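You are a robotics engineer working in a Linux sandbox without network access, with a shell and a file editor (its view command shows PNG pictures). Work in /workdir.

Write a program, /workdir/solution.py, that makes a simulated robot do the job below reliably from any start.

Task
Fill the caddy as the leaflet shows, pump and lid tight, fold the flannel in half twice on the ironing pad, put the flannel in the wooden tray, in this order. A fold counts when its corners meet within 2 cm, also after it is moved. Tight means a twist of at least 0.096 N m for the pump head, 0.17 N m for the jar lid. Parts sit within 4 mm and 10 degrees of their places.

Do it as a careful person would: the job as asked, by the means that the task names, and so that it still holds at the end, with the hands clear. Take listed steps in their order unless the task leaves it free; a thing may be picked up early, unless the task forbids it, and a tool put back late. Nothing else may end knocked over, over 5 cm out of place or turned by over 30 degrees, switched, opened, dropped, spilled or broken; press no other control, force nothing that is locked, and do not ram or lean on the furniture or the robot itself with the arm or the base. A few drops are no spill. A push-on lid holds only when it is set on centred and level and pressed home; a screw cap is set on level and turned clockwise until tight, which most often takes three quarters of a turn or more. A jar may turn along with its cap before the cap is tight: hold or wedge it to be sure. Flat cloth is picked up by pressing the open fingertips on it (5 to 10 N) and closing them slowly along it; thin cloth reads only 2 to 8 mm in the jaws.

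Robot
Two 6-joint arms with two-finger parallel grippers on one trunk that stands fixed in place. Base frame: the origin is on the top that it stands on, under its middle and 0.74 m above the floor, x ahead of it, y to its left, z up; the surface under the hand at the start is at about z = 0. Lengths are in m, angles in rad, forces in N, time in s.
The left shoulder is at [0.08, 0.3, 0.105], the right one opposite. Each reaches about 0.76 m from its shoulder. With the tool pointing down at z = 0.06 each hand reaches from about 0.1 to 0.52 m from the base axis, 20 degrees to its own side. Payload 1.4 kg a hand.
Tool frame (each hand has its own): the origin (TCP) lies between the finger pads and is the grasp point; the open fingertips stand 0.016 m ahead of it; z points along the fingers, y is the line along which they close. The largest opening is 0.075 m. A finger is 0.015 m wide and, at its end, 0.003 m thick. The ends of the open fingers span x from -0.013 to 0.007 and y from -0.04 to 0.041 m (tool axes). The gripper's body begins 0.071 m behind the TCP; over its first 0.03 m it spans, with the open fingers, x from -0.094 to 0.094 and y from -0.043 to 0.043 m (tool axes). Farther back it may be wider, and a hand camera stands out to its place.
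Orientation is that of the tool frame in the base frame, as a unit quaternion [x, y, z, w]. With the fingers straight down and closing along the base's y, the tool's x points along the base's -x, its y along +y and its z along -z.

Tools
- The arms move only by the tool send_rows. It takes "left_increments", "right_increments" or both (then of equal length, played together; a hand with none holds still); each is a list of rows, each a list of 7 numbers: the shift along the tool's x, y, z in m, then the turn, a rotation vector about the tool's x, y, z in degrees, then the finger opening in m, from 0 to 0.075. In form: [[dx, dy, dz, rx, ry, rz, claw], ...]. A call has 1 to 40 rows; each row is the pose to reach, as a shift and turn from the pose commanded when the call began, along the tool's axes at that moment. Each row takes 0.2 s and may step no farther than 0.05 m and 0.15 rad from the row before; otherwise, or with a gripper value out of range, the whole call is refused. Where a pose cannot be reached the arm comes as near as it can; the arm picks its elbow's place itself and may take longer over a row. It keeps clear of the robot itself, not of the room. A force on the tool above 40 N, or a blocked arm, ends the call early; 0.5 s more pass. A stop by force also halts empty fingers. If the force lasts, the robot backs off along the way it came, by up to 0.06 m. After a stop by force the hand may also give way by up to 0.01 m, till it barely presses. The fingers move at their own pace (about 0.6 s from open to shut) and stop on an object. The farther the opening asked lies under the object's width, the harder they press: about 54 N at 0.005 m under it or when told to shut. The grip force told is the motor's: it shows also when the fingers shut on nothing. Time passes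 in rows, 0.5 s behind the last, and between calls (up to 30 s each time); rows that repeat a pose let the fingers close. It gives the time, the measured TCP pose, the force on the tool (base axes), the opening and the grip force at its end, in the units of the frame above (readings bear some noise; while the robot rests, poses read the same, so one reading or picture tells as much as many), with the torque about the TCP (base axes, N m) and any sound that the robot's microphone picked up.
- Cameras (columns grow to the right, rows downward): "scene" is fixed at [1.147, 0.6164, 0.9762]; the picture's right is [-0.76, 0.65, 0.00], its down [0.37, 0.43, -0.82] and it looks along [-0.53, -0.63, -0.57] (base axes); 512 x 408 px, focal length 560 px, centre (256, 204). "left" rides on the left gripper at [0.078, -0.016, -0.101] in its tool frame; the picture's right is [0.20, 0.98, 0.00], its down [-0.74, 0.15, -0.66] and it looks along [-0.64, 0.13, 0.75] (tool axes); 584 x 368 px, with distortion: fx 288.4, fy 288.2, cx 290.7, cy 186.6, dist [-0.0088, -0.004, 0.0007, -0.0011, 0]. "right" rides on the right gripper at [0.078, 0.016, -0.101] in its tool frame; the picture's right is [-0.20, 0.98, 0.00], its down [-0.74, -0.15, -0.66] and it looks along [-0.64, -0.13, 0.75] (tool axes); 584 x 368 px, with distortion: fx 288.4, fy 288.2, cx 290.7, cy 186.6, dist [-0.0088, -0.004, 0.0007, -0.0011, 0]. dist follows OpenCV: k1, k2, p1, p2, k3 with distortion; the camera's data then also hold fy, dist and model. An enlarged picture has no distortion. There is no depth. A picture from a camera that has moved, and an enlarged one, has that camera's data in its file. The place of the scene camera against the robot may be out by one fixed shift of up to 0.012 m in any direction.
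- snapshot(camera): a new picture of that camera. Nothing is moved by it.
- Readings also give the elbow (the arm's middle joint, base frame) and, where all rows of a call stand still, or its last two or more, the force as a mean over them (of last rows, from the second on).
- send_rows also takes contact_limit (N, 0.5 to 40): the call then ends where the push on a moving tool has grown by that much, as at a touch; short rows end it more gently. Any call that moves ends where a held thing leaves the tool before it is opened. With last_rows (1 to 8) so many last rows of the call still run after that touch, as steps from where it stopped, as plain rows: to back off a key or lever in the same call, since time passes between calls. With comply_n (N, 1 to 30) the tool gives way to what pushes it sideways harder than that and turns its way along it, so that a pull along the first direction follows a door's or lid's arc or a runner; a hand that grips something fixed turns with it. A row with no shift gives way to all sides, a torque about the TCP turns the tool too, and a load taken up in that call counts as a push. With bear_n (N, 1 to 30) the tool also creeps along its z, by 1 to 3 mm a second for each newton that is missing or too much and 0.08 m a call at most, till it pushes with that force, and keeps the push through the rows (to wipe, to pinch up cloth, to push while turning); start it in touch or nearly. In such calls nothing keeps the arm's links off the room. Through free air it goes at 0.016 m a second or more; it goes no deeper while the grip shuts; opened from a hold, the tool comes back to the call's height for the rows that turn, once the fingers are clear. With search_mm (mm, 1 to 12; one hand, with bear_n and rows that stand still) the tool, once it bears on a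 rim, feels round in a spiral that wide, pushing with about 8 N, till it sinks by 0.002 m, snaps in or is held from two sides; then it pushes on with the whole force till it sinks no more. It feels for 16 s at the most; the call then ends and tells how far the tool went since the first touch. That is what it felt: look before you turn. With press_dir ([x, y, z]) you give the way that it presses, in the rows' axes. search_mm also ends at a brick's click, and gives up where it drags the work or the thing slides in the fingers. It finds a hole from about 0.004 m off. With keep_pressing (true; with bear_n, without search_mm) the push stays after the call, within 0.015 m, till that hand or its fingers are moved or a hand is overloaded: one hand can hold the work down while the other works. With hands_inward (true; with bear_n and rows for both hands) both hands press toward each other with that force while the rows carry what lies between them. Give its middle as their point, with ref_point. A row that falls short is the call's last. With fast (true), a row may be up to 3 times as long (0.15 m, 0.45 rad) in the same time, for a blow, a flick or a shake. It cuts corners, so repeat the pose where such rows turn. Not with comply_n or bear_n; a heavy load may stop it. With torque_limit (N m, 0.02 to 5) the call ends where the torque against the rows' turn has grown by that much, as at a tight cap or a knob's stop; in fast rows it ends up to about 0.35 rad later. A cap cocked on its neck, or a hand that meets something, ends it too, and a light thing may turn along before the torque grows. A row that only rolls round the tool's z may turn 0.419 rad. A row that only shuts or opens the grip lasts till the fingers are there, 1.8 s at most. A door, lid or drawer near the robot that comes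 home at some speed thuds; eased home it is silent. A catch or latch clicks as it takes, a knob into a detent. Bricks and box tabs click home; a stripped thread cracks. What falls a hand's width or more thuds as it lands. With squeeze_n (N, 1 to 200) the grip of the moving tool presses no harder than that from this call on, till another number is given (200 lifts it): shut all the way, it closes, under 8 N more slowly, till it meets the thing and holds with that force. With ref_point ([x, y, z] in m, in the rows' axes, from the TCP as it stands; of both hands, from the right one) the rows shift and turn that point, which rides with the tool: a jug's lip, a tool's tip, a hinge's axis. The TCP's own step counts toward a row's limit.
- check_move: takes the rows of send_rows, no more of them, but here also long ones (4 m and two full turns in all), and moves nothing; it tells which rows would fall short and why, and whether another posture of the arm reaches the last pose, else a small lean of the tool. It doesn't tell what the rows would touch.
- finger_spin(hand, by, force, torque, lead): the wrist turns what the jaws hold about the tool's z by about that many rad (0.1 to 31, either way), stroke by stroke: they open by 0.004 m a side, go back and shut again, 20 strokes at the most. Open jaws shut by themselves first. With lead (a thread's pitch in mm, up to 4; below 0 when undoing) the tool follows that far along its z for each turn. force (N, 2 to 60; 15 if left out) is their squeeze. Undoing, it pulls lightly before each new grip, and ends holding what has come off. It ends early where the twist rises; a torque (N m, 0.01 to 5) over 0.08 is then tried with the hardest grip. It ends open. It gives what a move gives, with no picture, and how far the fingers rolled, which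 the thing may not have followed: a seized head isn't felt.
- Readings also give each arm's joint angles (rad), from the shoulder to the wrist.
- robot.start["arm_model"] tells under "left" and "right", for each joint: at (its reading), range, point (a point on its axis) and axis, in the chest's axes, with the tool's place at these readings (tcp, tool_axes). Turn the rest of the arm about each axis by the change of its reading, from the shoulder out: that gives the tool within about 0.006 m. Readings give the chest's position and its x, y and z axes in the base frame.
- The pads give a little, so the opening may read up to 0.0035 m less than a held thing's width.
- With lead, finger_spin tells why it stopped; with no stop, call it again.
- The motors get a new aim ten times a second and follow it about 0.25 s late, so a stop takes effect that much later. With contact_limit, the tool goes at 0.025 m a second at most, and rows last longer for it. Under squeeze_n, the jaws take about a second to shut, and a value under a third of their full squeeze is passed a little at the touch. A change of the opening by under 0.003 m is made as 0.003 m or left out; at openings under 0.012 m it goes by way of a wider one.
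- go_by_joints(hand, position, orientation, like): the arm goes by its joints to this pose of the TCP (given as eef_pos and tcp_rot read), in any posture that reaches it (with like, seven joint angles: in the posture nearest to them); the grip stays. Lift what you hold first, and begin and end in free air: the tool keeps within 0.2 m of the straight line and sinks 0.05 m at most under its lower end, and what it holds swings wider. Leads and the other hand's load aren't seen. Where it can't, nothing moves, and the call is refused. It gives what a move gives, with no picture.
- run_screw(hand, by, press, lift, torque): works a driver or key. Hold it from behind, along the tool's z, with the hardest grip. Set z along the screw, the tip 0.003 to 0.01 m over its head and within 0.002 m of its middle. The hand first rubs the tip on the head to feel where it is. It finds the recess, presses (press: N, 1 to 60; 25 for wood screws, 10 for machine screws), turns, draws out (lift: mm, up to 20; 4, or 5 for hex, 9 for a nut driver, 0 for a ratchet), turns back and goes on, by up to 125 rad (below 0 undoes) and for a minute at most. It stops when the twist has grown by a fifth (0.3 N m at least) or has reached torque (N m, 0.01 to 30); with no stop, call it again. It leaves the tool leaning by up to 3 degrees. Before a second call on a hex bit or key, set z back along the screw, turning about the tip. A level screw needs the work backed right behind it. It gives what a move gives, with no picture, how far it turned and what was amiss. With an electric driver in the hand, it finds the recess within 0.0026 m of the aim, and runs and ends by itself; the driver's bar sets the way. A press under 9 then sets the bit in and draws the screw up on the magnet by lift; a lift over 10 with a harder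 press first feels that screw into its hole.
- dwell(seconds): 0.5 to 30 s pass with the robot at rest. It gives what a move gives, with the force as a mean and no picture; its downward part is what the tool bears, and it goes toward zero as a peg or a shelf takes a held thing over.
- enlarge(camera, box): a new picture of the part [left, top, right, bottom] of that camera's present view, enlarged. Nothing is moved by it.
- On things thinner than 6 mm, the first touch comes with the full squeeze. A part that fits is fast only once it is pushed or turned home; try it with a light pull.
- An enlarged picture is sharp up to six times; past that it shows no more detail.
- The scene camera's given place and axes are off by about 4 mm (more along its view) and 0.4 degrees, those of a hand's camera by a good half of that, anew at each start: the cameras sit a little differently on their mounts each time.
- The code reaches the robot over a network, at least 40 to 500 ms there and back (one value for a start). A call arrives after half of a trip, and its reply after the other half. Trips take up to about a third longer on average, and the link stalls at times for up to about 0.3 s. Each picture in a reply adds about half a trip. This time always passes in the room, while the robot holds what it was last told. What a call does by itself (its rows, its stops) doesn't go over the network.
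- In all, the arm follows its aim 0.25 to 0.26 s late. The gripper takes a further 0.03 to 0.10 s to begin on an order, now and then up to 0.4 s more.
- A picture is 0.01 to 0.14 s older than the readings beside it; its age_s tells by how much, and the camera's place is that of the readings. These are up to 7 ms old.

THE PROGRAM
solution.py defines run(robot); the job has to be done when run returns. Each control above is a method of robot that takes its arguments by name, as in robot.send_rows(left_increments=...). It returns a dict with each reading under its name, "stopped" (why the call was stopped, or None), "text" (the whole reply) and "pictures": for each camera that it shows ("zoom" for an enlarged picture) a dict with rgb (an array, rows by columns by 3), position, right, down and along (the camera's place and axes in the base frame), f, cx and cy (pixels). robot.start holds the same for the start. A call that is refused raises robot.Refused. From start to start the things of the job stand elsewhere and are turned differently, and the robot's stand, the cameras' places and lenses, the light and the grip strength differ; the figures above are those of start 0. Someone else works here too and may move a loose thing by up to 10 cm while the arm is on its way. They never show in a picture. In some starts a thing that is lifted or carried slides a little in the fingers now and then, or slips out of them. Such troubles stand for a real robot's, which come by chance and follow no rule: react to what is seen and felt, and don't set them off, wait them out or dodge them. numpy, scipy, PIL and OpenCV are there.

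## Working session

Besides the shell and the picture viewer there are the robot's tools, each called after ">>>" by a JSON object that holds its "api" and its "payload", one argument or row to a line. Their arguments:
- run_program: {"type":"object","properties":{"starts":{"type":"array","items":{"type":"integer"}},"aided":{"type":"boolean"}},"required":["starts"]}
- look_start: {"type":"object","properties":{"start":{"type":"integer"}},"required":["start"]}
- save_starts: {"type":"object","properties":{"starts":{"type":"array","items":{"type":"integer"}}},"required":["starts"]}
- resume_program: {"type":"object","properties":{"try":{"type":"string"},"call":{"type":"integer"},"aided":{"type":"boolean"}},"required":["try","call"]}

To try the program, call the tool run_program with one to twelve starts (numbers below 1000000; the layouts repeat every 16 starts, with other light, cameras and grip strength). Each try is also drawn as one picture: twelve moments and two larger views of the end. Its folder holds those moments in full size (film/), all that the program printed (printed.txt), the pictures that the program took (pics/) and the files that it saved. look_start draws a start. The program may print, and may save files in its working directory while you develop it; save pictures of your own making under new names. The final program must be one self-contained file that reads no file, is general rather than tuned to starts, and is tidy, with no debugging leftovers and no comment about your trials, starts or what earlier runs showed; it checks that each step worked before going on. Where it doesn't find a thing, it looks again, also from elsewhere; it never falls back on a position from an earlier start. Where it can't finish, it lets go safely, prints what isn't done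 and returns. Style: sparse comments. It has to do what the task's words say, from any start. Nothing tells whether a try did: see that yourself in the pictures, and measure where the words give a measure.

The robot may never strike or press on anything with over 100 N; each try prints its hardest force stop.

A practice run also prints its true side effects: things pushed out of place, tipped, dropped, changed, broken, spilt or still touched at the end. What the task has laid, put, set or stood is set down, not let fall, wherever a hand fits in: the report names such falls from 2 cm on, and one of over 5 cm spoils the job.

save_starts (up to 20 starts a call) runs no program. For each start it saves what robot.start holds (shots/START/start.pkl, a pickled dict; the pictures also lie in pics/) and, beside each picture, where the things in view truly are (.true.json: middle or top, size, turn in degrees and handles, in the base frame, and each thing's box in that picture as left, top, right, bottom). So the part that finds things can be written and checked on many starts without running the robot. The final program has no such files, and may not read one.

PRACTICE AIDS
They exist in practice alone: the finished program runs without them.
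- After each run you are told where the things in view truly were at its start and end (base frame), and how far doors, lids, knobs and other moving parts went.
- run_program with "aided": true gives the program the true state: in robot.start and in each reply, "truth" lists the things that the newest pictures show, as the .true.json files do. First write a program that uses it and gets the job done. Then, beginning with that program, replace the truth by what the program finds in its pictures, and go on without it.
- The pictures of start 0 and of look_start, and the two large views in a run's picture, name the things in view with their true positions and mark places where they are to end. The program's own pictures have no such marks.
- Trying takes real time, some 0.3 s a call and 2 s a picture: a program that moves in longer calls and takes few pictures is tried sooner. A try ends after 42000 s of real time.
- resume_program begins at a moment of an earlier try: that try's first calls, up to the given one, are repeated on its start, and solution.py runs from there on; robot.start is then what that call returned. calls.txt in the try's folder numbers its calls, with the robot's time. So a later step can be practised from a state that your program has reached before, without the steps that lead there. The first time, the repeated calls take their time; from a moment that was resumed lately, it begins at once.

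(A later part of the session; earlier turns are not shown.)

```bash
cd /workdir; cat src/p7_job.py
```

```text
# ---------------------------------------------------------------- the caddy

PITCHES = np.arange(0, 61, 7.5) * DEG
APPROACH = 45 * MM
GOOD_GAP = 8 * MM
Grip = namedtuple('Grip', 'merit tool way pitch side width')
# A cap sinks on its thread over that angle; the push keeps its vessel from turning along before the twist is reached.
Cap = namedtuple('Cap', 'angle sink push twist')
CAPS = {'pump': Cap(720 * DEG, 7 * MM, 22, 0.096), 'lid': Cap(540 * DEG, 5.5 * MM, 36, 0.17)}


def grip_on(height, yaw, pitch):
    """The tool, in a part's frame, with the fingertips at a height over its foot."""
    return shift(np.multiply.outer(height + 5 * np.cos(pitch) + 6 * np.sin(pitch), MM * Z)) @ aimed(yaw, pitch) @ shift(-TIP)


def lift_of(name):
    return (57 if name == 'pump' else 15) * MM


class Caddy:
    """Takes the parts to their places with one hand."""

    def __init__(self, world, eyes, arm):
        self.world, self.eyes, self.arm = world, eyes, arm

    def views(self, focus=None):
        close = self.eyes.bench() if focus is None else self.eyes.around(focus, 0.06)
        return [self.eyes.hand(self.arm), close]

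    def look(self, focus=None, pushed=None):
        return self.eyes.look(self.views(focus), pushed)

    def vantages(self):
        middle = place_of(self.world['caddy']) * [1, 1, 0]
        for x, y, z, yaw in ((0.08, 0.33, 0.18, -55), (0.06, 0.1, 0.19, -30), (0.15, 0.18, 0.19, -70), (0.05, 0, 0.18, -15)):
            poses = shift(middle + (x, y, z)) @ aimed(yaw * DEG, PITCHES)
            able = self.arm.clearance(poses, OPEN) > MARGIN
            if able.any():
                yield poses[able.argmax()]

    def survey(self):
        world, eyes, arm = self.world, self.eyes, self.arm
        eyes.find_caddy()
        for each in world.arms.values():
            eyes.find_fingers(each, View(each.reply['pictures'][each.name], each.lens))
        views = [eyes.bench(), View(arm.reply['pictures'][arm.name], arm.lens)]
        world.fit(views, world.align(views[1]))
        eyes.find_furniture(eyes.whole)
        eyes.find_parts(views[:1])
        world.fit(views + [eyes.whole])
        self.find_missing()

    def find_missing(self):
        world, eyes, arm = self.world, self.eyes, self.arm
        for pose in self.vantages():
            arm.go(pose)
            views = [eyes.bench(), eyes.hand(arm)]
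            eyes.look(views)
            eyes.forget_doubtful(views)
            whole = eyes.scene()
            eyes.find_furniture(whole, views[1])
            eyes.find_parts(views)
            eyes.find_parts(views[:1])
            eyes.look(views + [whole])
            if all(name in world.things for name in LOOSE):
                return
        raise Trouble('not found: ' + ', '.join(name for name in LOOSE if name not in world.things))

    def best_grip(self, name, poses, pitch, side, spare, lift):
        """Over a part's poses and the turns that make no difference, the grip that has most room."""
        part, period = PARTS[name], SHAPES[name].period % (2 * np.pi)
        yaws = np.arange(0, 2 * np.pi - 0.01, period or 7.5 * DEG) + (1 - side) * np.pi / 2
        tools = (poses.reshape(-1, 1, 4, 4) @ grip_on(part.grip, yaws, pitch)).reshape(-1, 4, 4)
        if name == 'pump' and self.world.parent[name] == 'block':
            tools = tools[nozzle_gap(inv(poses) @ tools) > 3 * MM]
        return self.best_of(name, tools, pitch, side, min(part.widths[side] * MM + 2 * spare, OPEN), lift)

    def best_of(self, name, tools, pitch, side, width, lift):
        allow = {name: 1, PARTS[name].base: 4 * MM}
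        room = self.arm.joints(raised(tools[:, None], np.array([0, lift])))[1].min(1)
        able = np.flatnonzero(room > 0.05)
        if not len(able):
            return Grip(-1, None, None, pitch, side, width)
        near = self.arm.clearance(raised(tools[able], 4 * MM), width, allow)
        order = np.argsort(-np.minimum(near, GOOD_GAP) - 0.1 * near - 6 * MM * np.minimum(room[able], 0.4))[:6]
        near, tools, room = near[order], tools[able[order]], room[able[order]]
        ways = unit(Z - np.array([0, 0.7, 9])[:, None] * tools[:, None, :3, 2])
        steps = shift(ways[:, :, None] * APPROACH * np.array([[0.4], [0.7], [1]])) @ tools[:, None, None]
        gaps = np.minimum(self.arm.clearance(steps, width, allow).min(-1), near[:, None])
        room = np.minimum(room, 0.4)[:, None] + 4 * np.minimum(self.arm.joints(steps)[1].min(-1) - 0.08, 0)
        merit = np.minimum(gaps, GOOD_GAP) + 0.1 * gaps + (6 * room - 3 * pitch - [0, 0.2, 0.4]) * MM
        i, j = np.unravel_index(merit.argmax(), merit.shape)
        return Grip(merit[i, j], tools[i], ways[i, j], pitch, side, width)

    def taking(self, name, poses, pitch, side):
        return self.best_grip(name, poses, pitch, side, 6 * MM, lift_of(name))

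    def leaving(self, name, poses, pitch, side):
        return self.best_grip(name, poses, pitch, side, 3.5 * MM, (PARTS[name].depth + 22) * MM)

    def seat(self, name):
        T = self.world[PARTS[name].base] @ seat_of(name)
        return upright(T)

    def plan(self, name):
        """The grip to take a part with, and the spot to set it down on first if no grip gets it home."""
        kinds = [(pitch, side) for side in range(len(PARTS[name].widths)) for pitch in PITCHES]
        takes = [self.taking(name, upright(self.world[name]), *kind) for kind in kinds]
        leaves = [self.leaving(name, self.seat(name), *kind) for kind in kinds]
        take, leave = max(zip(takes, leaves), key=lambda pair: sum(np.sort([grip.merit for grip in pair]) * (1, 0.2)))
        direct = min(take.merit, leave.merit)
        if direct < 4 * MM:
            for skew in (0, 10 * DEG, 18 * DEG):
                if skew and SHAPES[name].period == np.pi:
                    turned = upright(self.world[name]) @ turn(Z, np.array([-skew, skew]))
                    takes += [self.best_grip(name, turned, *kind, 9 * MM, 15 * MM) for kind in kinds]
                first = max(takes, key=lambda grip: grip.merit)
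                if first.merit > 6 * MM:
                    break
            merit, spot = self.spot(name, first, [grip for grip in leaves if grip.merit > max(direct + MM, 0)])
            if min(merit, first.merit) > max(direct + MM, 0):
                return first, spot
        if direct < 0:
            raise Trouble('there is no room to handle the ' + name)
        return take, None

    def spot(self, name, first, seconds):
        """A free spot among the parts where one grip can be changed for another."""
        spots = shift(RANDOM.uniform((0.08, -0.17, 0), (0.26, 0.17, 0), (2500, 3))) @ upright(self.world['caddy'])
        spots = spots @ turn(Z, RANDOM.uniform(0, np.pi, len(spots)))
        footprint = SHAPES[name].skin[::4] * [1, 1, 0] + 15 * MM * Z
        spots = spots[self.world.distance(carry(spots, footprint), {name: 1}).min(1) > 9 * MM]
        best = -1, None
        for second in seconds:
            yaws = np.pi * np.arange(2) + (1 - second.side) * np.pi / 2
            tools = raised(spots[:, None] @ grip_on(PARTS[name].grip, yaws, second.pitch), APPROACH)
            for T in spots[self.arm.joints(tools)[1].max(1) > 0.05][:30]:
                merit = second.merit + 3 * MM
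                for grip in (second, first):
                    merit = min(merit, self.taking(name, T, grip.pitch, grip.side).merit) if merit > best[0] else merit
                best = (merit, T) if merit > best[0] else best
        return best

    def grasp(self, name, grip):
        """Closes the fingers on the part, unless it turns out to stand elsewhere."""
        world, arm, part = self.world, self.arm, PARTS[name]
        hold = inv(upright(world[name])) @ grip.tool

        def tools(*away):
            return shift(np.outer(away, grip.way) * MM) @ upright(world[name]) @ hold

        def high():
            return (arm.tip - tips(tools(0)[0])) @ grip.way

        arm.claw = grip.width
        arm.go(shift(APPROACH * grip.way) @ grip.tool)
        if self.look():
            return False
        stroke = arm.stroke(tools(13)[0], grip.way)
        if not self.look(world[name]):
            for away in (1, 0, 0, 0):
                stroke(tools(away)[0])
                if abs(high()) < 2 * MM:
                    break
            if abs(high()) < 3 * MM:
                arm.jaws(0, part.squeeze)
        if not part.widths[grip.side] * MM - 5 * MM < arm.width < grip.width - 7 * MM:
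            arm.jaws(grip.width)
            self.withdraw(name)
            self.look()
            return False
        held = inv(arm.pose) @ world[name]
        skew = wrap(np.arctan2(held[1, 1], held[1, 0]), np.pi / 2) * (SHAPES[name].period == np.pi)
        held = held @ turn(Z, 0.7 * skew)
        held[1, 3] -= carry(held, part.grip * MM * Z[None])[0, 1]
        world.set(name, held, spread(1, (1, 1, 1 + abs(skew) / DEG / 2)), arm.name)
        arm.held = name
        return True

    def holding(self, T):
        """The tool poses that put the held part at T."""
        return T @ inv(self.world.value[self.arm.held])

    def bring(self, part, target):
        """Carries the held part to its target and lowers it until it rests there."""
        arm = self.arm

        def over(height):
            return self.holding(raised(target(), height * MM))

        for _ in range(3):
            arm.go(over(part.depth + 19))
            if not self.look():
                break
        if part.depth > part.rim:
            stroke = arm.stroke(over(part.depth + 9))
            self.look(target())
            stroke(over(part.depth + 6))
            arm.drive(arm.joints(paced(straight(arm.pose, over(part.rim + 14)), 8 * MM))[0] + arm.lag, True)
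        for _ in range(4):
            stroke = arm.stroke(over(part.rim + 9))
            self.look(target())
            stroke(over(part.rim + 4))
            if self.lower(part, target):
                return
            arm.glide(raised(arm.pose, 8 * MM), 4 * MM, 0)
        raise Trouble('the %s does not go into its place' % arm.held)

    def lower(self, part, target):
        """Presses the held part down; where it stays on the rim, rolls it round there until it drops in."""
        world, arm = self.world, self.arm

        def height():
            return (inv(target()) @ world[arm.held])[2, 3] / MM

        def press(T, forces, lag=0):
            path = raised(T, np.linspace(0, min(target()[2, 3] - T[2, 3], 0), len(forces)))
            arm.bear(self.holding(path), place_of(target()), down(forces), lag)

        press(raised(target(), (part.rim + 2) * MM), (0, 0.5, 1, 2, 3, 3), arm.lag)
        for lean in (7, 9, 5, None):
            if not part.rim or height() < part.rim - min(0.55 * part.rim, 3.5):
                press(upright(world[arm.held]), (3, 4, 4, 4, 2, 0))
                self.look(target(), 'caddy')
                if height() < 2.8 and tilt_of(world[arm.held]) < 5 * DEG:
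                    return True
            if not (part.rim and lean):
                return False
            self.stir(part, target, lean * DEG)
            self.look(target(), 'caddy')

    def tipped(self, part, target, ways, leans):
        """The tool poses that tip the held part toward these ways on the rim, as far as there is room."""
        arm, T = self.arm, raised(target(), part.rim * MM)
        shares = np.linspace(0, 1, 5)[:, None, None]

        def poses(turns):
            return self.holding(shift(place_of(T)) @ small(np.concatenate([0 * turns, turns], -1)) @ turn(Z, yaw_of(T)))

        turns = np.cross(Z, ways) * leans[:, None]
        gaps = arm.clearance(raised(poses(shares * turns), 4 * MM), arm.width, {part.base: 1})
        share = (np.cumprod(gaps > min(gaps[0, 0] - MM, 2 * MM), 0).sum(0) - 1) / 4
        share = (share + 0.25 * abs(np.subtract.outer(np.arange(len(share)), np.arange(len(share))))).min(1)
        return poses(share[:, None] * turns)

    def stir(self, part, target, lean):
        """Rolls the held part round on the rim and pushes it toward its low side, which catches in the opening."""
        ways = turn(Z, RANDOM.uniform(0, 7) + 0.4 * np.arange(34))[:, :3, 0]
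        size = np.interp(np.arange(34), (-1, 3, 20, 31), (0, 1, 1, 0))
        forces = 2.2 * np.sqrt(size)[:, None] * ways + down([4.5] * 32 + [3, 1])
        self.arm.bear(raised(self.tipped(part, target, ways, lean * size), -2 * MM), place_of(target()) + part.rim * MM * Z, forces)

    def release(self, grip, T, base):
        """Lets go of the part, which now stands at T, and draws the hand back."""
        name, self.arm.held = self.arm.held, None
        self.arm.jaws(grip.width)
        self.world.put(name, T, spread((1, 1, 0.5), (0.5, 0.5, 2)) if base else spread((2, 2, 0.03), (0.02, 0.02, 3)), base)
        self.withdraw(name)

    def withdraw(self, name):
        T = self.arm.pose
        way = self.best_of(name, T[None], 0, 0, self.arm.width, 0).way
        move({self.arm: [shift(APPROACH * (-T[:3, 2] if way is None else way)) @ T]}, 10 * MM)

    def twist(self, angle, push):
        """Turns the held cap clockwise while bearing down on it; tells the twist that it took, or None if stopped."""
        world, arm = self.world, self.arm
        cap = world[arm.held]
        axis = shift(place_of(self.seat(arm.held)) * [1, 1, 0] + cap[2, 3] * Z) @ turn(Z, yaw_of(cap))
        ramp = np.linspace(0, 1, 4 + int(push / 4))[1:]
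        path = paced(self.holding(axis @ turn(Z, np.linspace(0, -angle, 200))), angle=0.085)
        start = self.holding(cap @ small(np.outer(ramp, between(cap, axis))))
        point = place_of(axis) + (PARTS[arm.held].grip + 8) * MM * Z
        if not arm.bear(np.vstack([start, path]), point, down(push * np.r_[ramp, np.ones(len(path))])):
            return None
        twist = arm.reply[arm.name + '_torque'][2]
        arm.bear(path[[-1] * len(ramp)], point, down(push * (1 - ramp)))
        return twist

    def screw(self, name, angle, grip):
        """Turns the held cap stroke by stroke till it is tight; the pump then turns its bottle till the nozzle points ahead."""
        world, cap = self.world, CAPS[name]
        turned, best, push, tight = 0, 0, cap.push, False

        def askew():
            return (yaw_of(inv(world['caddy']) @ world[name]) + 6 * DEG) % (2 * np.pi) - 6 * DEG if name == 'pump' else 0

        for _ in range(30):
            if self.arm.held:
                angle = min(angle, askew()) if tight else angle
                firm = not tight and turned + angle > 0.9 * cap.angle and angle > 50 * DEG
                twist = self.twist(angle, push if firm else 8)
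                world.loosen('caddy', spread((1, 1, 0), (0, 0, 0.4)))
                if twist is None:
                    push *= 0.9
                else:
                    turned += angle
                    if firm and turned > cap.angle:
                        best = max(best, twist)
                        tight = turned > 1.1 * cap.angle + 60 * DEG and best > cap.twist + 0.04
                T = raised(self.seat(name), -cap.sink * min(turned / cap.angle, 1))
                self.release(grip, shift(place_of(T)) @ turn(Z, yaw_of(world[name])), PARTS[name].base)
                if name == 'pump' and turned > cap.angle:
                    move({self.arm: [raised(self.arm.pose, 30 * MM)]})
                    self.eyes.find_nozzle(self.views(T))
                if tight and askew() < 6 * DEG:
                    return
            angle, grip = self.sweep(name, PITCHES[1:7])
            if angle < 20 * DEG:
                angle, grip = self.sweep(name, PITCHES[1:], give=2.5 * MM)
            with suppress(Trouble):
                if grip and self.grasp(name, grip):
                    continue
            self.look(world[name])
        raise Trouble('the %s does not get tight' % name)

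    def sweep(self, name, pitches, gripped=False, give=0):
        """The grip on a seated cap from which the hand can turn it farthest, and how far."""
        T, yaws = shift(place_of(self.seat(name))), np.arange(-180, 180, 5) * DEG
        width, best = (70 if name == 'pump' else 62) * MM, (0, None)
        for pitch in pitches:
            tools = T @ grip_on(PARTS[name].grip, yaws, pitch)
            gap = self.arm.clearance(tools, width, {name: 1, PARTS[name].base: 4 * MM})
            clear = (gap > 5 * MM - give) & (self.arm.joints(raised(tools, 4 * MM))[1] > 0.06)
            free = nozzle_gap(inv(self.world[name]) @ tools) > 3 * MM - give if name == 'pump' and not gripped else clear
            lift = (PARTS[name].depth + 22) * MM if gripped else 0
            for i in sorted(np.flatnonzero(clear & free), key=lambda i: -np.argmin(clear[i::-1])):
                angle = 5 * DEG * (np.argmin(clear[i::-1]) - 1)
                grip = self.best_of(name, tools[i:i + 1], pitch, 0, width, lift) if angle > best[0] else None
                if grip and grip.merit > 4 * MM - give:
                    best = angle, grip
        return best

    def facing(self, name, place, grip):
        """The target for the held part, turned about its axis to suit the grip."""
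        spin = yaw_of(inv(place()) @ grip.tool @ self.world.value[name])
        spin -= wrap(spin, np.pi) * (SHAPES[name].period == np.pi)
        return lambda: place() @ turn(Z, spin)

    def set_down(self, name, take, spot):
        """Puts the held part on a free spot of the table, or the pump back into its block."""
        leave = self.leaving(name, spot, take.pitch, take.side)
        leave = take if leave.tool is None else leave
        target = self.facing(name, lambda: spot, leave)
        self.bring(PARTS[name]._replace(depth=50 * (name == 'pump'), rim=0), target)
        self.release(leave, target(), 'block' if name == 'pump' else None)

    def put_in(self, name, take):
        """Puts the held part in its place; tells whether it is seen to sit there."""
        part = PARTS[name]
        angle, leave = self.sweep(name, [take.pitch], True) if name in CAPS else (0, None)
        leave = leave or self.leaving(name, self.seat(name), take.pitch, take.side)
        target = self.facing(name, lambda: self.seat(name), leave)
        try:
            self.bring(part, target)
        except Trouble:
            if name == 'pump' and norm(place_of(inv(target()) @ self.world[name])) < 40 * MM:
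                self.release(leave, self.world[name], part.base)
            raise
        if name in CAPS:
            self.screw(name, angle, leave)
        else:
            self.release(leave, target(), part.base)
        self.look(target())
        off = inv(target()) @ self.world[name]
        if name not in CAPS and (norm(place_of(off)) > 3.3 * MM or tilt_of(off) > 7 * DEG):
            return False
        level = shift(place_of(off) * [1, 1, name in CAPS]) @ turn(Z, yaw_of(off))
        self.world.put(name, target() @ level, spread((0.7, 0.7, 0.15), (0.2, 0.2, 2)), part.base)
        return True

    def find_lost(self, name):
        """Looks for a part that has left the hand, in its place if it was near that, else on the table."""
        world, arm = self.world, self.arm
        arm.held, seat = None, self.seat(name)
        near = norm(place_of(world[name]) - place_of(seat)) < 30 * MM
        world.put(name, shift(place_of(seat)) @ turn(Z, yaw_of(world[name])), spread(2, 3), PARTS[name].base)
        arm.jaws(min(PARTS[name].widths[0] * MM + 8 * MM, OPEN))
        move({arm: [raised(arm.pose, 0.05)]})
        arm.jaws(OPEN)
        views = self.views(seat)
        self.eyes.look(views)
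        if not near or self.eyes.agreement(views, [name])[0] < 0.55:
            world.forget(name)
            self.find_missing()

    def give_up(self):
        """Lowers a part that is still in the hand till it stands on something, and lets it go."""
        arm, name = self.arm, self.arm.held
        if name:
            arm.held, T = None, self.world[name]
            heights = np.linspace(0, -T[2, 3], 4 + int(T[2, 3] / (8 * MM)))
            arm.drive(arm.joints(raised(arm.pose, heights))[0], True)
            self.world.put(name, self.world[name], spread(3, 5))
            arm.jaws(min(arm.width + 8 * MM, OPEN))
            self.withdraw(name)

    def install(self, name):
        """Takes a part to its place, by way of a free spot where the grip has to be changed."""
        world, arm, reason = self.world, self.arm, 'the %s does not stay in its place' % name
        origin = upright(world[name])
        for _ in range(8):
            try:
                take, spot = self.plan(name)
                if not self.grasp(name, take):
                    continue
                if name == 'pump' or world[name][2, 3] < 3 * MM:
                    origin = shift(place_of(world[name]) * [1, 1, name == 'pump']) @ turn(Z, yaw_of(world[name]))
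                arm.glide(raised(arm.pose, lift_of(name)), 15 * MM)
                if spot is not None:
                    self.set_down(name, take, spot)
                    self.look(spot)
                elif self.put_in(name, take):
                    return
            except Trouble as error:
                reason = str(error)
                if isinstance(error, Slip):
                    self.find_lost(name)
                elif name in CAPS and world.parent[name] == PARTS[name].base:
                    break
                elif arm.held:
                    self.set_down(name, take, origin)
                self.look()
        raise Trouble(reason)


def nozzle_gap(tools):
    """How far fingers that hold the pump's collar, at these poses in its frame, keep off its nozzle."""
    P = carry(inv(tools), np.linspace(12, 28, 5)[:, None] * MM * X + 35.5 * MM * Z) / MM
    P[..., 1] = abs(P[..., 1]) - 15.3
    return np.min([convex(piece)(P) for piece in FINGER], axis=(0, 2)) * MM - 3 * MM
```

```bash
cd /workdir; cat src/p8_cloth.py src/p9_run.py
```

```text
# ---------------------------------------------------------------- the flannel
# u runs away from the robot and v to its left, both along the cloth's sides.

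SIDE = 0.282
SPAN = 0.207
SKEW = 0
DRAG = 0.03


def heading(direction):
    return np.arctan2(direction[1], direction[0])


def at_height(p, z):
    return p * [1, 1, 0] + z * MM * Z


def arc(A, B):
    """Poses that carry a hem over from A to B without dragging the cloth below."""
    shares = np.linspace(0, 1, 7)[1:, None]
    shares = 0.6 * shares + 0.2 * (1 - np.cos(np.pi * shares))
    rise = 0.035 * (np.sin(np.pi * shares) + 1 - abs(2 * shares - 1))
    return posed(A @ small(shares * between(A, B)), tips(A) + shares * (tips(B) - tips(A)) + rise * Z)


class Outline:
    """The flannel's outline in a view, where no arm is in front of it."""

    def __init__(self, view):
        fine = cv2.resize(view.purple, None, fx=2, fy=2, interpolation=cv2.INTER_CUBIC)
        if not view.cloth.any():
            raise Trouble('the flannel is not in sight')
        level = max(0.3 * np.median(view.purple[view.cloth]), 0.05)
        patches = cv2.findContours((fine > level).astype(np.uint8), cv2.RETR_EXTERNAL, cv2.CHAIN_APPROX_NONE)[0]
        least = max([1000] + [0.15 * cv2.contourArea(patch) for patch in patches])
        patches = [(patch[:, 0] - 0.5) / 2 for patch in patches if cv2.contourArea(patch) > least]
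        if not patches:
            raise Trouble('the flannel is not in sight')
        uv = np.array([np.vstack([np.roll(patch, k, 0) for patch in patches]) for k in (0, 6, -6)])
        self.eye, self.open = place_of(view.T), ~view.look_up(view.covered, uv[0])
        self.rays = np.dstack([(uv - view.centre) / view.f, np.ones(uv.shape[:2])]) @ view.T[:3, :3].T

    def points(self, z):
        return self.eye + self.rays * (z * MM - self.eye[2]) / self.rays[..., 2:]

    def extent(self, u, z):
        """The least rectangle round it: its middle, its axis nearest to u, and its sizes along and across that."""
        P = self.points(z)[0, self.open | (self.open.mean() < 0.3)]
        angle = cv2.minAreaRect(P[:, :2].astype(np.float32) / MM)[2] * DEG
        axes = turn(Z, heading(u) + wrap(angle - heading(u), np.pi / 2))[:3, :3]
        P = P @ axes
        return axes @ (P.min(0) + P.max(0)) / 2, axes[:, 0], np.ptp(P, axis=0)[:2]

    def beyond(self, point, outward, low, high, reach=0.035):
        """How far outward of the point the side beside it lies; a side that faces the camera shows its low edge."""
        P = self.points(low if (self.eye - point) @ outward > 0 else high) - point
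        beside = (abs(P[0] @ np.cross(Z, outward)) < 15 * MM) & (abs(P[0] @ outward) < reach)
        beside &= self.open & (abs(unit(P[1] - P[2]) @ outward) < 0.5)
        return np.median(P[0, beside] @ outward) if beside.sum() > 10 else 0

    def corner(self, guess, inward, insets, high, reach=0.035):
        """A corner near the guess, from where its two sides lie at these distances from it."""
        for _ in range(2):
            for a, b, inset in zip(inward, inward[::-1], insets):
                guess = guess - a * self.beyond(guess + inset * MM * b, -a, 23.5, high, reach)
        return at_height(guess, 0)


class Flannel:
    """Folds the flannel toward the robot with both hands, then from right to left, and takes it to the tray."""

    def __init__(self, world, eyes, right, left):
        self.world, self.eyes, self.right, self.left = world, eyes, right, left
        self.u = X

    @property
    def axes(self):
        return self.u, np.cross(Z, self.u)

    def look(self, arm):
        self.eyes.look([self.eyes.hand(arm), self.eyes.around(self.world['pad'], 0.19)])

    def outline(self, *names):
        corners = [carry(self.world[name], 1.15 * SHAPES[name].points) for name in names]
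        view = self.eyes.zoom(np.vstack(corners + [points + 0.04 * Z for points in corners]))
        self.world.aim(view)
        return Outline(view)

    def drift(self, name, least=4 * MM):
        """How the pad or the tray has been moved since the last look, or None."""
        before = self.world[name]
        self.eyes.look([self.eyes.around(before, 0.21)])
        after = self.world[name]
        if norm(place_of(after) - place_of(before)) > least:
            return shift(place_of(after)) @ turn(Z, wrap(yaw_of(after) - yaw_of(before), np.pi / 2)) @ shift(-place_of(before))

    def level(self, arm, p, yaw, room=0.25):
        """Fingertips level at p and closing across the bearing yaw, as upright as the joints allow."""
        poses = posed(aimed(heading(self.u) + yaw * DEG, np.arange(0, 46, 2) * DEG), p)
        rooms = [arm.joints(poses @ shift(side * Y))[1] for side in (-0.03, 0, 0.03)]
        return poses[np.minimum(np.min(rooms, 0), room).argmax()]

    def hover(self, arm, T, width):
        """Looks from over a pose, which tells how the arm errs there."""
        arm.claw, arm.gripping = width, False
        arm.go(arm.within_reach(raised(T, 0.04)[None])[0])
        self.look(arm)

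    def pinch(self, arm, T, width, inner, force, least):
        """Presses the open fingertips on the cloth and shuts them; the finger on the inner side keeps its place."""
        def press(rows):
            return arm.send(rows, bear_n=force, press_dir=(-arm.command[2, :3]).tolist(), squeeze_n=40)

        for force in (force, force + 1, force + 3):
            arm.glide(raised(T, 7 * MM), 8 * MM)
            arm.settle(raised(T, 6 * MM), END, 0.7 * MM, 2)
            press([[0] * 6 + [width]] * 8)
            arm.claw, arm.gripping = 0, True
            for _ in range(5):
                way = inner @ arm.command[:3, :3] / 2
                claws = np.r_[np.arange(arm.width - 8 * MM, 13 * MM, -8 * MM), 0, 0, 0]
                shifts = np.outer(arm.width + 8 * MM - np.maximum(claws - 8 * MM, 6 * MM), way)
                if press(np.c_[shifts, 0 * shifts, claws].tolist()):
                    break
            if arm.width > least * MM:
                return
            arm.jaws(width)
            arm.glide(raised(arm.pose, 0.025))
            arm.command = arm.reading
        raise Trouble('the %s hand gets no hold of the flannel' % arm.name)

    @staticmethod
    def carry(ways, step=12 * MM, settle=0):
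        arrived = move(ways, step)
        for _ in range(settle):
            if arrived and max(norm(tips(way[-1]) - arm.tip) for arm, way in ways.items()) > 1.5 * MM:
                arrived = move({arm: [posed(arm.pose, tips(way[-1]))] for arm, way in ways.items()}, trust=0.9)
        if not arrived or min(arm.width for arm in ways) < MM:
            raise Trouble('the flannel was not carried through: %s' % (next(iter(ways)).halted or 'it slipped'))

    def lift(self, arms, height):
        self.carry({arm: [raised(arm.pose, height)] for arm in arms})
        for arm in arms:
            arm.command = arm.reading

    def lay(self, goals):
        """Carries what the hands hold over to these poses, and after the pad should that be moved meanwhile."""
        self.carry({arm: arc(arm.pose, goal) for arm, goal in goals.items()}, 15 * MM, 2)
        drift = self.drift('pad')
        if drift is not None:
            self.u = drift[:3, :3] @ self.u
            self.carry({arm: [raised(goal, 0.02), raised(drift @ goal, 0.02), drift @ goal] for arm, goal in goals.items()}, settle=2)

    @staticmethod
    def let_go(arms, width, back):
        for arm in arms:
            arm.claw, arm.gripping = width, False
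        play({arm: np.array([arm.solve(arm.command)] * 3) for arm in arms})
        for arm in arms:
            move({arm: [raised(arm.pose @ shift(-away * Z), up) for away, up in ((0.03, 0.003), (back, 0.04))]})

    def give_up(self):
        """Lowers whatever cloth the hands hold, and lets it go."""
        arms = [arm for arm in (self.right, self.left) if arm.gripping]
        if arms:
            move({arm: [posed(arm.pose, at_height(arm.tip, min(arm.tip[2] / MM + 8, 50)))] for arm in arms}, trust=1)
            self.let_go(arms, 0.05, 0.04)

    def stand_clear(self):
        for arm, spot, yaw in ((self.left, (0.19, 0, 0), 0), (self.right, (0.14, -0.04, 0), -40)):
            rest = posed(aimed(yaw * DEG, 0), at_height(arm.foot + spot, 125))
            if norm(arm.tip - tips(rest)) > 0.03:
                arm.go(arm.within_reach(rest[None])[0])

    def far_grips(self):
        """The right hand takes the far side next to its corner, the left hand takes its corner on the diagonal."""
        corners = carry(self.world['flannel'], CORNERS * MM) + 25 * MM * Z
        self.u = unit(np.cross(corners[2] - corners[3], Z))
        u, v = self.axes
        return (leaned(self.level(self.right, corners[0] + 43 * MM * v - 16 * MM * u, -90, 0.05), -u, 3),
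                self.level(self.left, corners[1] - 21.5 * MM * unit(u + v), -45)), corners

    def near_grips(self, middle, held):
        """Where the hands lay the far corners on the near ones; they lean so that the corners flop outward."""
        u, v = self.axes
        spots = [middle + (length + short * MM) * u + aside * MM * v for length, short, aside in zip(held, (0, 5), (SKEW - 91, SKEW + 114))]
        tools = [posed(aimed(heading(u) - yaw * DEG, 0), at_height(p, 42)) for p, yaw in zip(spots, (90, 135))]
        return [leaned(T, T[:3, 1], 40) for T in tools]

    def first_fold(self):
        arms = right, left = self.right, self.left
        widths = 57 * MM, 67 * MM
        if 'flannel' not in self.world.things and not self.eyes.find(
                'flannel', [self.eyes.around(self.world['pad'], 0.21)], self.world['pad'] @ turn(Z, -yaw_of(self.world['pad'])), 0.1, 0.5, 0.3):
            raise Trouble('the flannel does not lie flat')
        for i, arm in enumerate(arms):
            near = self.far_grips()[1][2:].mean(0)
            pull = np.clip(0.225 - near[0], 0.03, 0.07)
            self.hover(arm, self.near_grips(near + pull * self.u, (0.043, 0.035))[i], 0.05)
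            self.hover(arm, self.far_grips()[0][i], widths[i])
        grips, (u, v) = self.far_grips()[0], self.axes
        self.world.forget('flannel')
        self.pinch(left, grips[1], widths[1], -unit(u + v), 6, 1.5)
        self.pinch(right, grips[0], widths[0], -u, 6, 1.5)
        if self.drift('pad', 8 * MM) is not None:
            raise Trouble('the pad was moved')
        self.lift(arms, 12 * MM)
        slack = SPAN - (left.tip - right.tip) @ v
        taut = {arm: shift(4 * MM * Z + side * slack / 2 * v) @ arm.pose for arm, side in zip(arms, (-1, 1))}
        self.carry({arm: [T, shift(pull * u + 4 * MM * v + 8 * MM * Z) @ T] for arm, T in taut.items()}, settle=1)
        outline = self.outline('pad')
        near = [outline.corner(arm.tip - length * MM * u - side * inset * MM * v, (u, side * v), (22, 22), 27.3, 0.015)
                for arm, length, inset, side in zip(arms, (238.5, 247.5), (38, 35), (1, -1))]
        self.u = unit(np.cross(near[1] - near[0], Z))
        goals = self.near_grips(np.mean(near, 0), [SIDE - (arm.tip - p) @ self.u for arm, p in zip(arms, near)])
        self.carry({arm: [shift(15 * MM * Z - 20 * MM * u) @ arm.pose] for arm in arms})
        self.lay(dict(zip(arms, goals)))
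        self.let_go(arms, 0.03, 0.036)

    def second_fold(self, outline, middle, size):
        arm, (u, v) = self.right, self.axes
        ends = [outline.corner(middle - size[0] / 2 * u - side * size[1] / 2 * v, (u, side * v), insets, 32.5)
                for side, insets in ((1, (22, 25)), (-1, (45, 50)))]
        self.u = unit(np.cross(ends[1] - ends[0], Z))
        u, v = self.axes

        def landing(end, held):
            return leaned(posed(aimed(heading(u), 0), at_height(end + 0.046 * u - (held + 2 * MM) * v, 50)), -v, 45)

        self.hover(arm, landing(ends[1] - 0.02 * v, 0.055), 0.05)
        grip = leaned(self.level(arm, at_height(ends[0] + 0.05 * u + 0.022 * v, 31), 0), v, 6)
        self.hover(arm, grip, OPEN)
        self.pinch(arm, grip, OPEN, v, 8, 5)
        if self.drift('pad', 8 * MM) is not None:
            raise Trouble('the pad was moved')
        self.lift([arm], 12 * MM)
        self.carry({arm: [shift(0.01 * Z - DRAG * v) @ arm.pose]})
        outline = self.outline('pad')
        end = outline.corner(ends[1] + ((arm.tip - ends[1]) @ v + 0.232) * v, (u, -v), (45, 50), 32)
        goal = landing(end, SIDE - (end - arm.tip) @ v)
        self.carry({arm: [shift(15 * MM * Z + 20 * MM * v) @ arm.pose]})
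        self.lay({arm: goal})
        self.let_go([arm], 0.03, 0.07)

    def scoop(self, arm, T, width, inner):
        """Sweeps the lower finger along the pad and under the stack's edge, up to the other one."""
        claws = np.r_[np.arange(width - 6 * MM, 13 * MM, -6 * MM), 0, 0, 0]
        gone = (width - np.maximum(claws, 11 * MM)) / 2
        slope = abs(T[2, 1])
        path = shift(np.outer(gone, (1 - slope ** 2) ** 0.5 * inner - slope * Z)) @ T
        arm.glide(raised(T, 8 * MM), 8 * MM)
        arm.settle(raised(T, 6 * MM), END, MM, 2)
        arm.bear(raised(T, np.array([3, 0, 0, 0, 0]) * MM), tips(T), down((0, 2, 4, 6, 7)))
        arm.claw, arm.gripping = 0, True
        aims = arm.pressing(path, tips(path)[:, None], down([7] * len(path)) + np.outer(np.minimum(gone / (6 * MM), 1), 3.5 * inner))
        for _ in range(5):
            rest = claws <= max(arm.width - 3 * MM, 0)
            if arm.send(np.c_[np.array(arm.rows(aims[rest]))[:, :6], claws[rest]].tolist(), True, squeeze_n=40):
                break
        arm.bear(np.array([arm.pose] * 3), arm.tip, down((4, 1, 0)))

    def tray_axes(self):
        tray = self.world['tray']
        self.u = turn(Z, heading(self.u) + wrap(yaw_of(tray) - heading(self.u), np.pi / 2))[:3, 0]
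        return place_of(tray), *self.axes

    def to_tray(self, outline):
        """Lifts the stack by its open end, where all layers are held, and trails it down into the tray."""
        arm, (u, v) = self.left, self.axes
        end = outline.corner(outline.extent(u, 39)[0] - 0.072 * (u - v), (u, -v), (40, 40), 45)
        grips = np.array([leaned(posed(aimed(heading(u), 0), at_height(end + 0.042 * u - 27 * MM * v, 23 + 37.5 * np.sin(lean * DEG))), -v, lean)
                          for lean in range(22, 36)])
        grip = grips[np.minimum(arm.joints(shift(-0.035 * v) @ grips)[1], 0.15).argmax()]
        self.hover(arm, grip, OPEN)
        self.scoop(arm, grip, OPEN, -v)
        if arm.width < 6.5 * MM or self.drift('pad', 0.025) is not None:
            raise Trouble('the left hand gets no hold of the flannel')
        self.carry({arm: [shift(0.03 * Z + 0.015 * v) @ arm.pose]})
        arm.command = arm.reading

        def over_tray(along, z, lean):
            middle, u, v = self.tray_axes()
            T = leaned(posed(aimed(heading(u), 0), at_height(middle - 0.028 * u + along * MM * v, z)), -v, lean)
            return posed(turn(Z, 6 * DEG) @ T, tips(T) + (along - 45) * MM * np.tan(-6 * DEG) * u)

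        up = posed(leaned(arm.pose, -v, 15), at_height(arm.tip + 0.08 * v, 150))
        self.carry({arm: [up, over_tray(-35, 160, 35)]}, 18 * MM)
        self.drift('tray')
        self.carry({arm: [over_tray(*key) for key in ((-35, 160, 35), (-35, 120, 35), (0, 80, 35), (32, 45, 27), (45, 22, 20))]}, 11 * MM)
        self.let_go([arm], 0.04, 0.05)

    def square(self):
        """Pushes the stack by its fold against the tray's wall, which evens the layers at its open end."""
        arm = self.left

        def behind(along, z):
            middle, u, v = self.tray_axes()
            T = leaned(posed(aimed(heading(u), 0), at_height(middle - 0.018 * u + along * MM * v, z)), -v, 8)
            return arm.within_reach(T[None])[0]

        arm.claw = 2 * MM
        for _ in range(3):
            arm.go(behind(-89, 55))
            if 'tray' not in self.eyes.look([self.eyes.hand(arm), self.eyes.around(self.world['tray'], 0.15)]):
                break
        arm.stroke(behind(-89, 36))(behind(-89, 9))
        along = -40 if arm.tip[2] < 16 * MM else -71
        if along > -71:
            move({arm: [behind(along, 9)]}, 6 * MM)
        move({arm: [behind(along - 18, arm.tip[2] / MM + 1), behind(along - 20, 65)]}, 8 * MM)

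    def survey(self):
        """Finds what an arm has hidden so far, with the left arm swung out of the way if need be."""
        for bearing in (None, 60, -10, 90):
            if bearing is not None:
                self.left.go(posed(aimed(bearing * DEG, 0), at_height(self.left.foot + 0.22 * turn(Z, bearing * DEG)[:3, 0], 150)))
            if not self.missing():
                return
            self.eyes.find_furniture(self.eyes.scene())
            if not self.missing():
                return
        raise Trouble('not found: ' + ', '.join(self.missing()))

    def missing(self):
        return [name for name in ('flannel', 'pad', 'tray') if name not in self.world.things]

    def finish(self):
        """Does whichever step the flannel's outline calls for, till it lies folded in the tray."""
        world, reason, squared = self.world, 'the flannel is not in the tray', False
        self.stand_clear()
        self.survey()
        for _ in range(8):
            try:
                self.stand_clear()
                self.eyes.look([self.eyes.hand(self.right), self.eyes.scene()])
                middle = self.outline('pad', 'tray').extent(self.u, 25)[0]
                place = min(('pad', 'tray'), key=lambda name: norm(place_of(world[name]) - middle))
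                outline = self.outline(place)
                middle, self.u, size = outline.extent(self.u, 30 if place == 'pad' else 25)
                if place == 'tray' and squared:
                    if size.max() < 0.2 and norm(place_of(world['tray']) - middle * [1, 1, 0]) < 0.05:
                        return
                    reason = 'the flannel does not lie folded in the tray'
                    break
                elif place == 'tray':
                    squared = True
                    self.square()
                elif size.min() > 0.22:
                    self.first_fold()
                elif size.max() > 0.22:
                    self.second_fold(outline, middle, size)
                else:
                    self.to_tray(outline)
            except Trouble as error:
                reason = str(error)
                self.give_up()
        raise Trouble(reason)




def run(robot):
    world = Map()
    eyes = Eyes(robot, world)
    right, left = Arm(robot, 'right', world), Arm(robot, 'left', world)
    caddy, flannel = Caddy(world, eyes, right), Flannel(world, eyes, right, left)
    undone = []

    def attempt(what, step, *args):
        try:
            step(*args)
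            return True
        except Trouble as error:
            undone.append(what)
            print('Not done: %s (%s).' % (what, error))
            with suppress(Trouble):
                caddy.give_up()
                flannel.give_up()

    if attempt('the whole job', caddy.survey):
        for name, part in PARTS.items():
            if 'the ' + part.base in undone:
                undone.append('the ' + name)
                print('Not done: the %s (its base is missing).' % name)
            else:
                attempt('the ' + name, caddy.install, name)
        attempt('the flannel', flannel.finish)
    attempt('clearing the hands', flannel.stand_clear)
```

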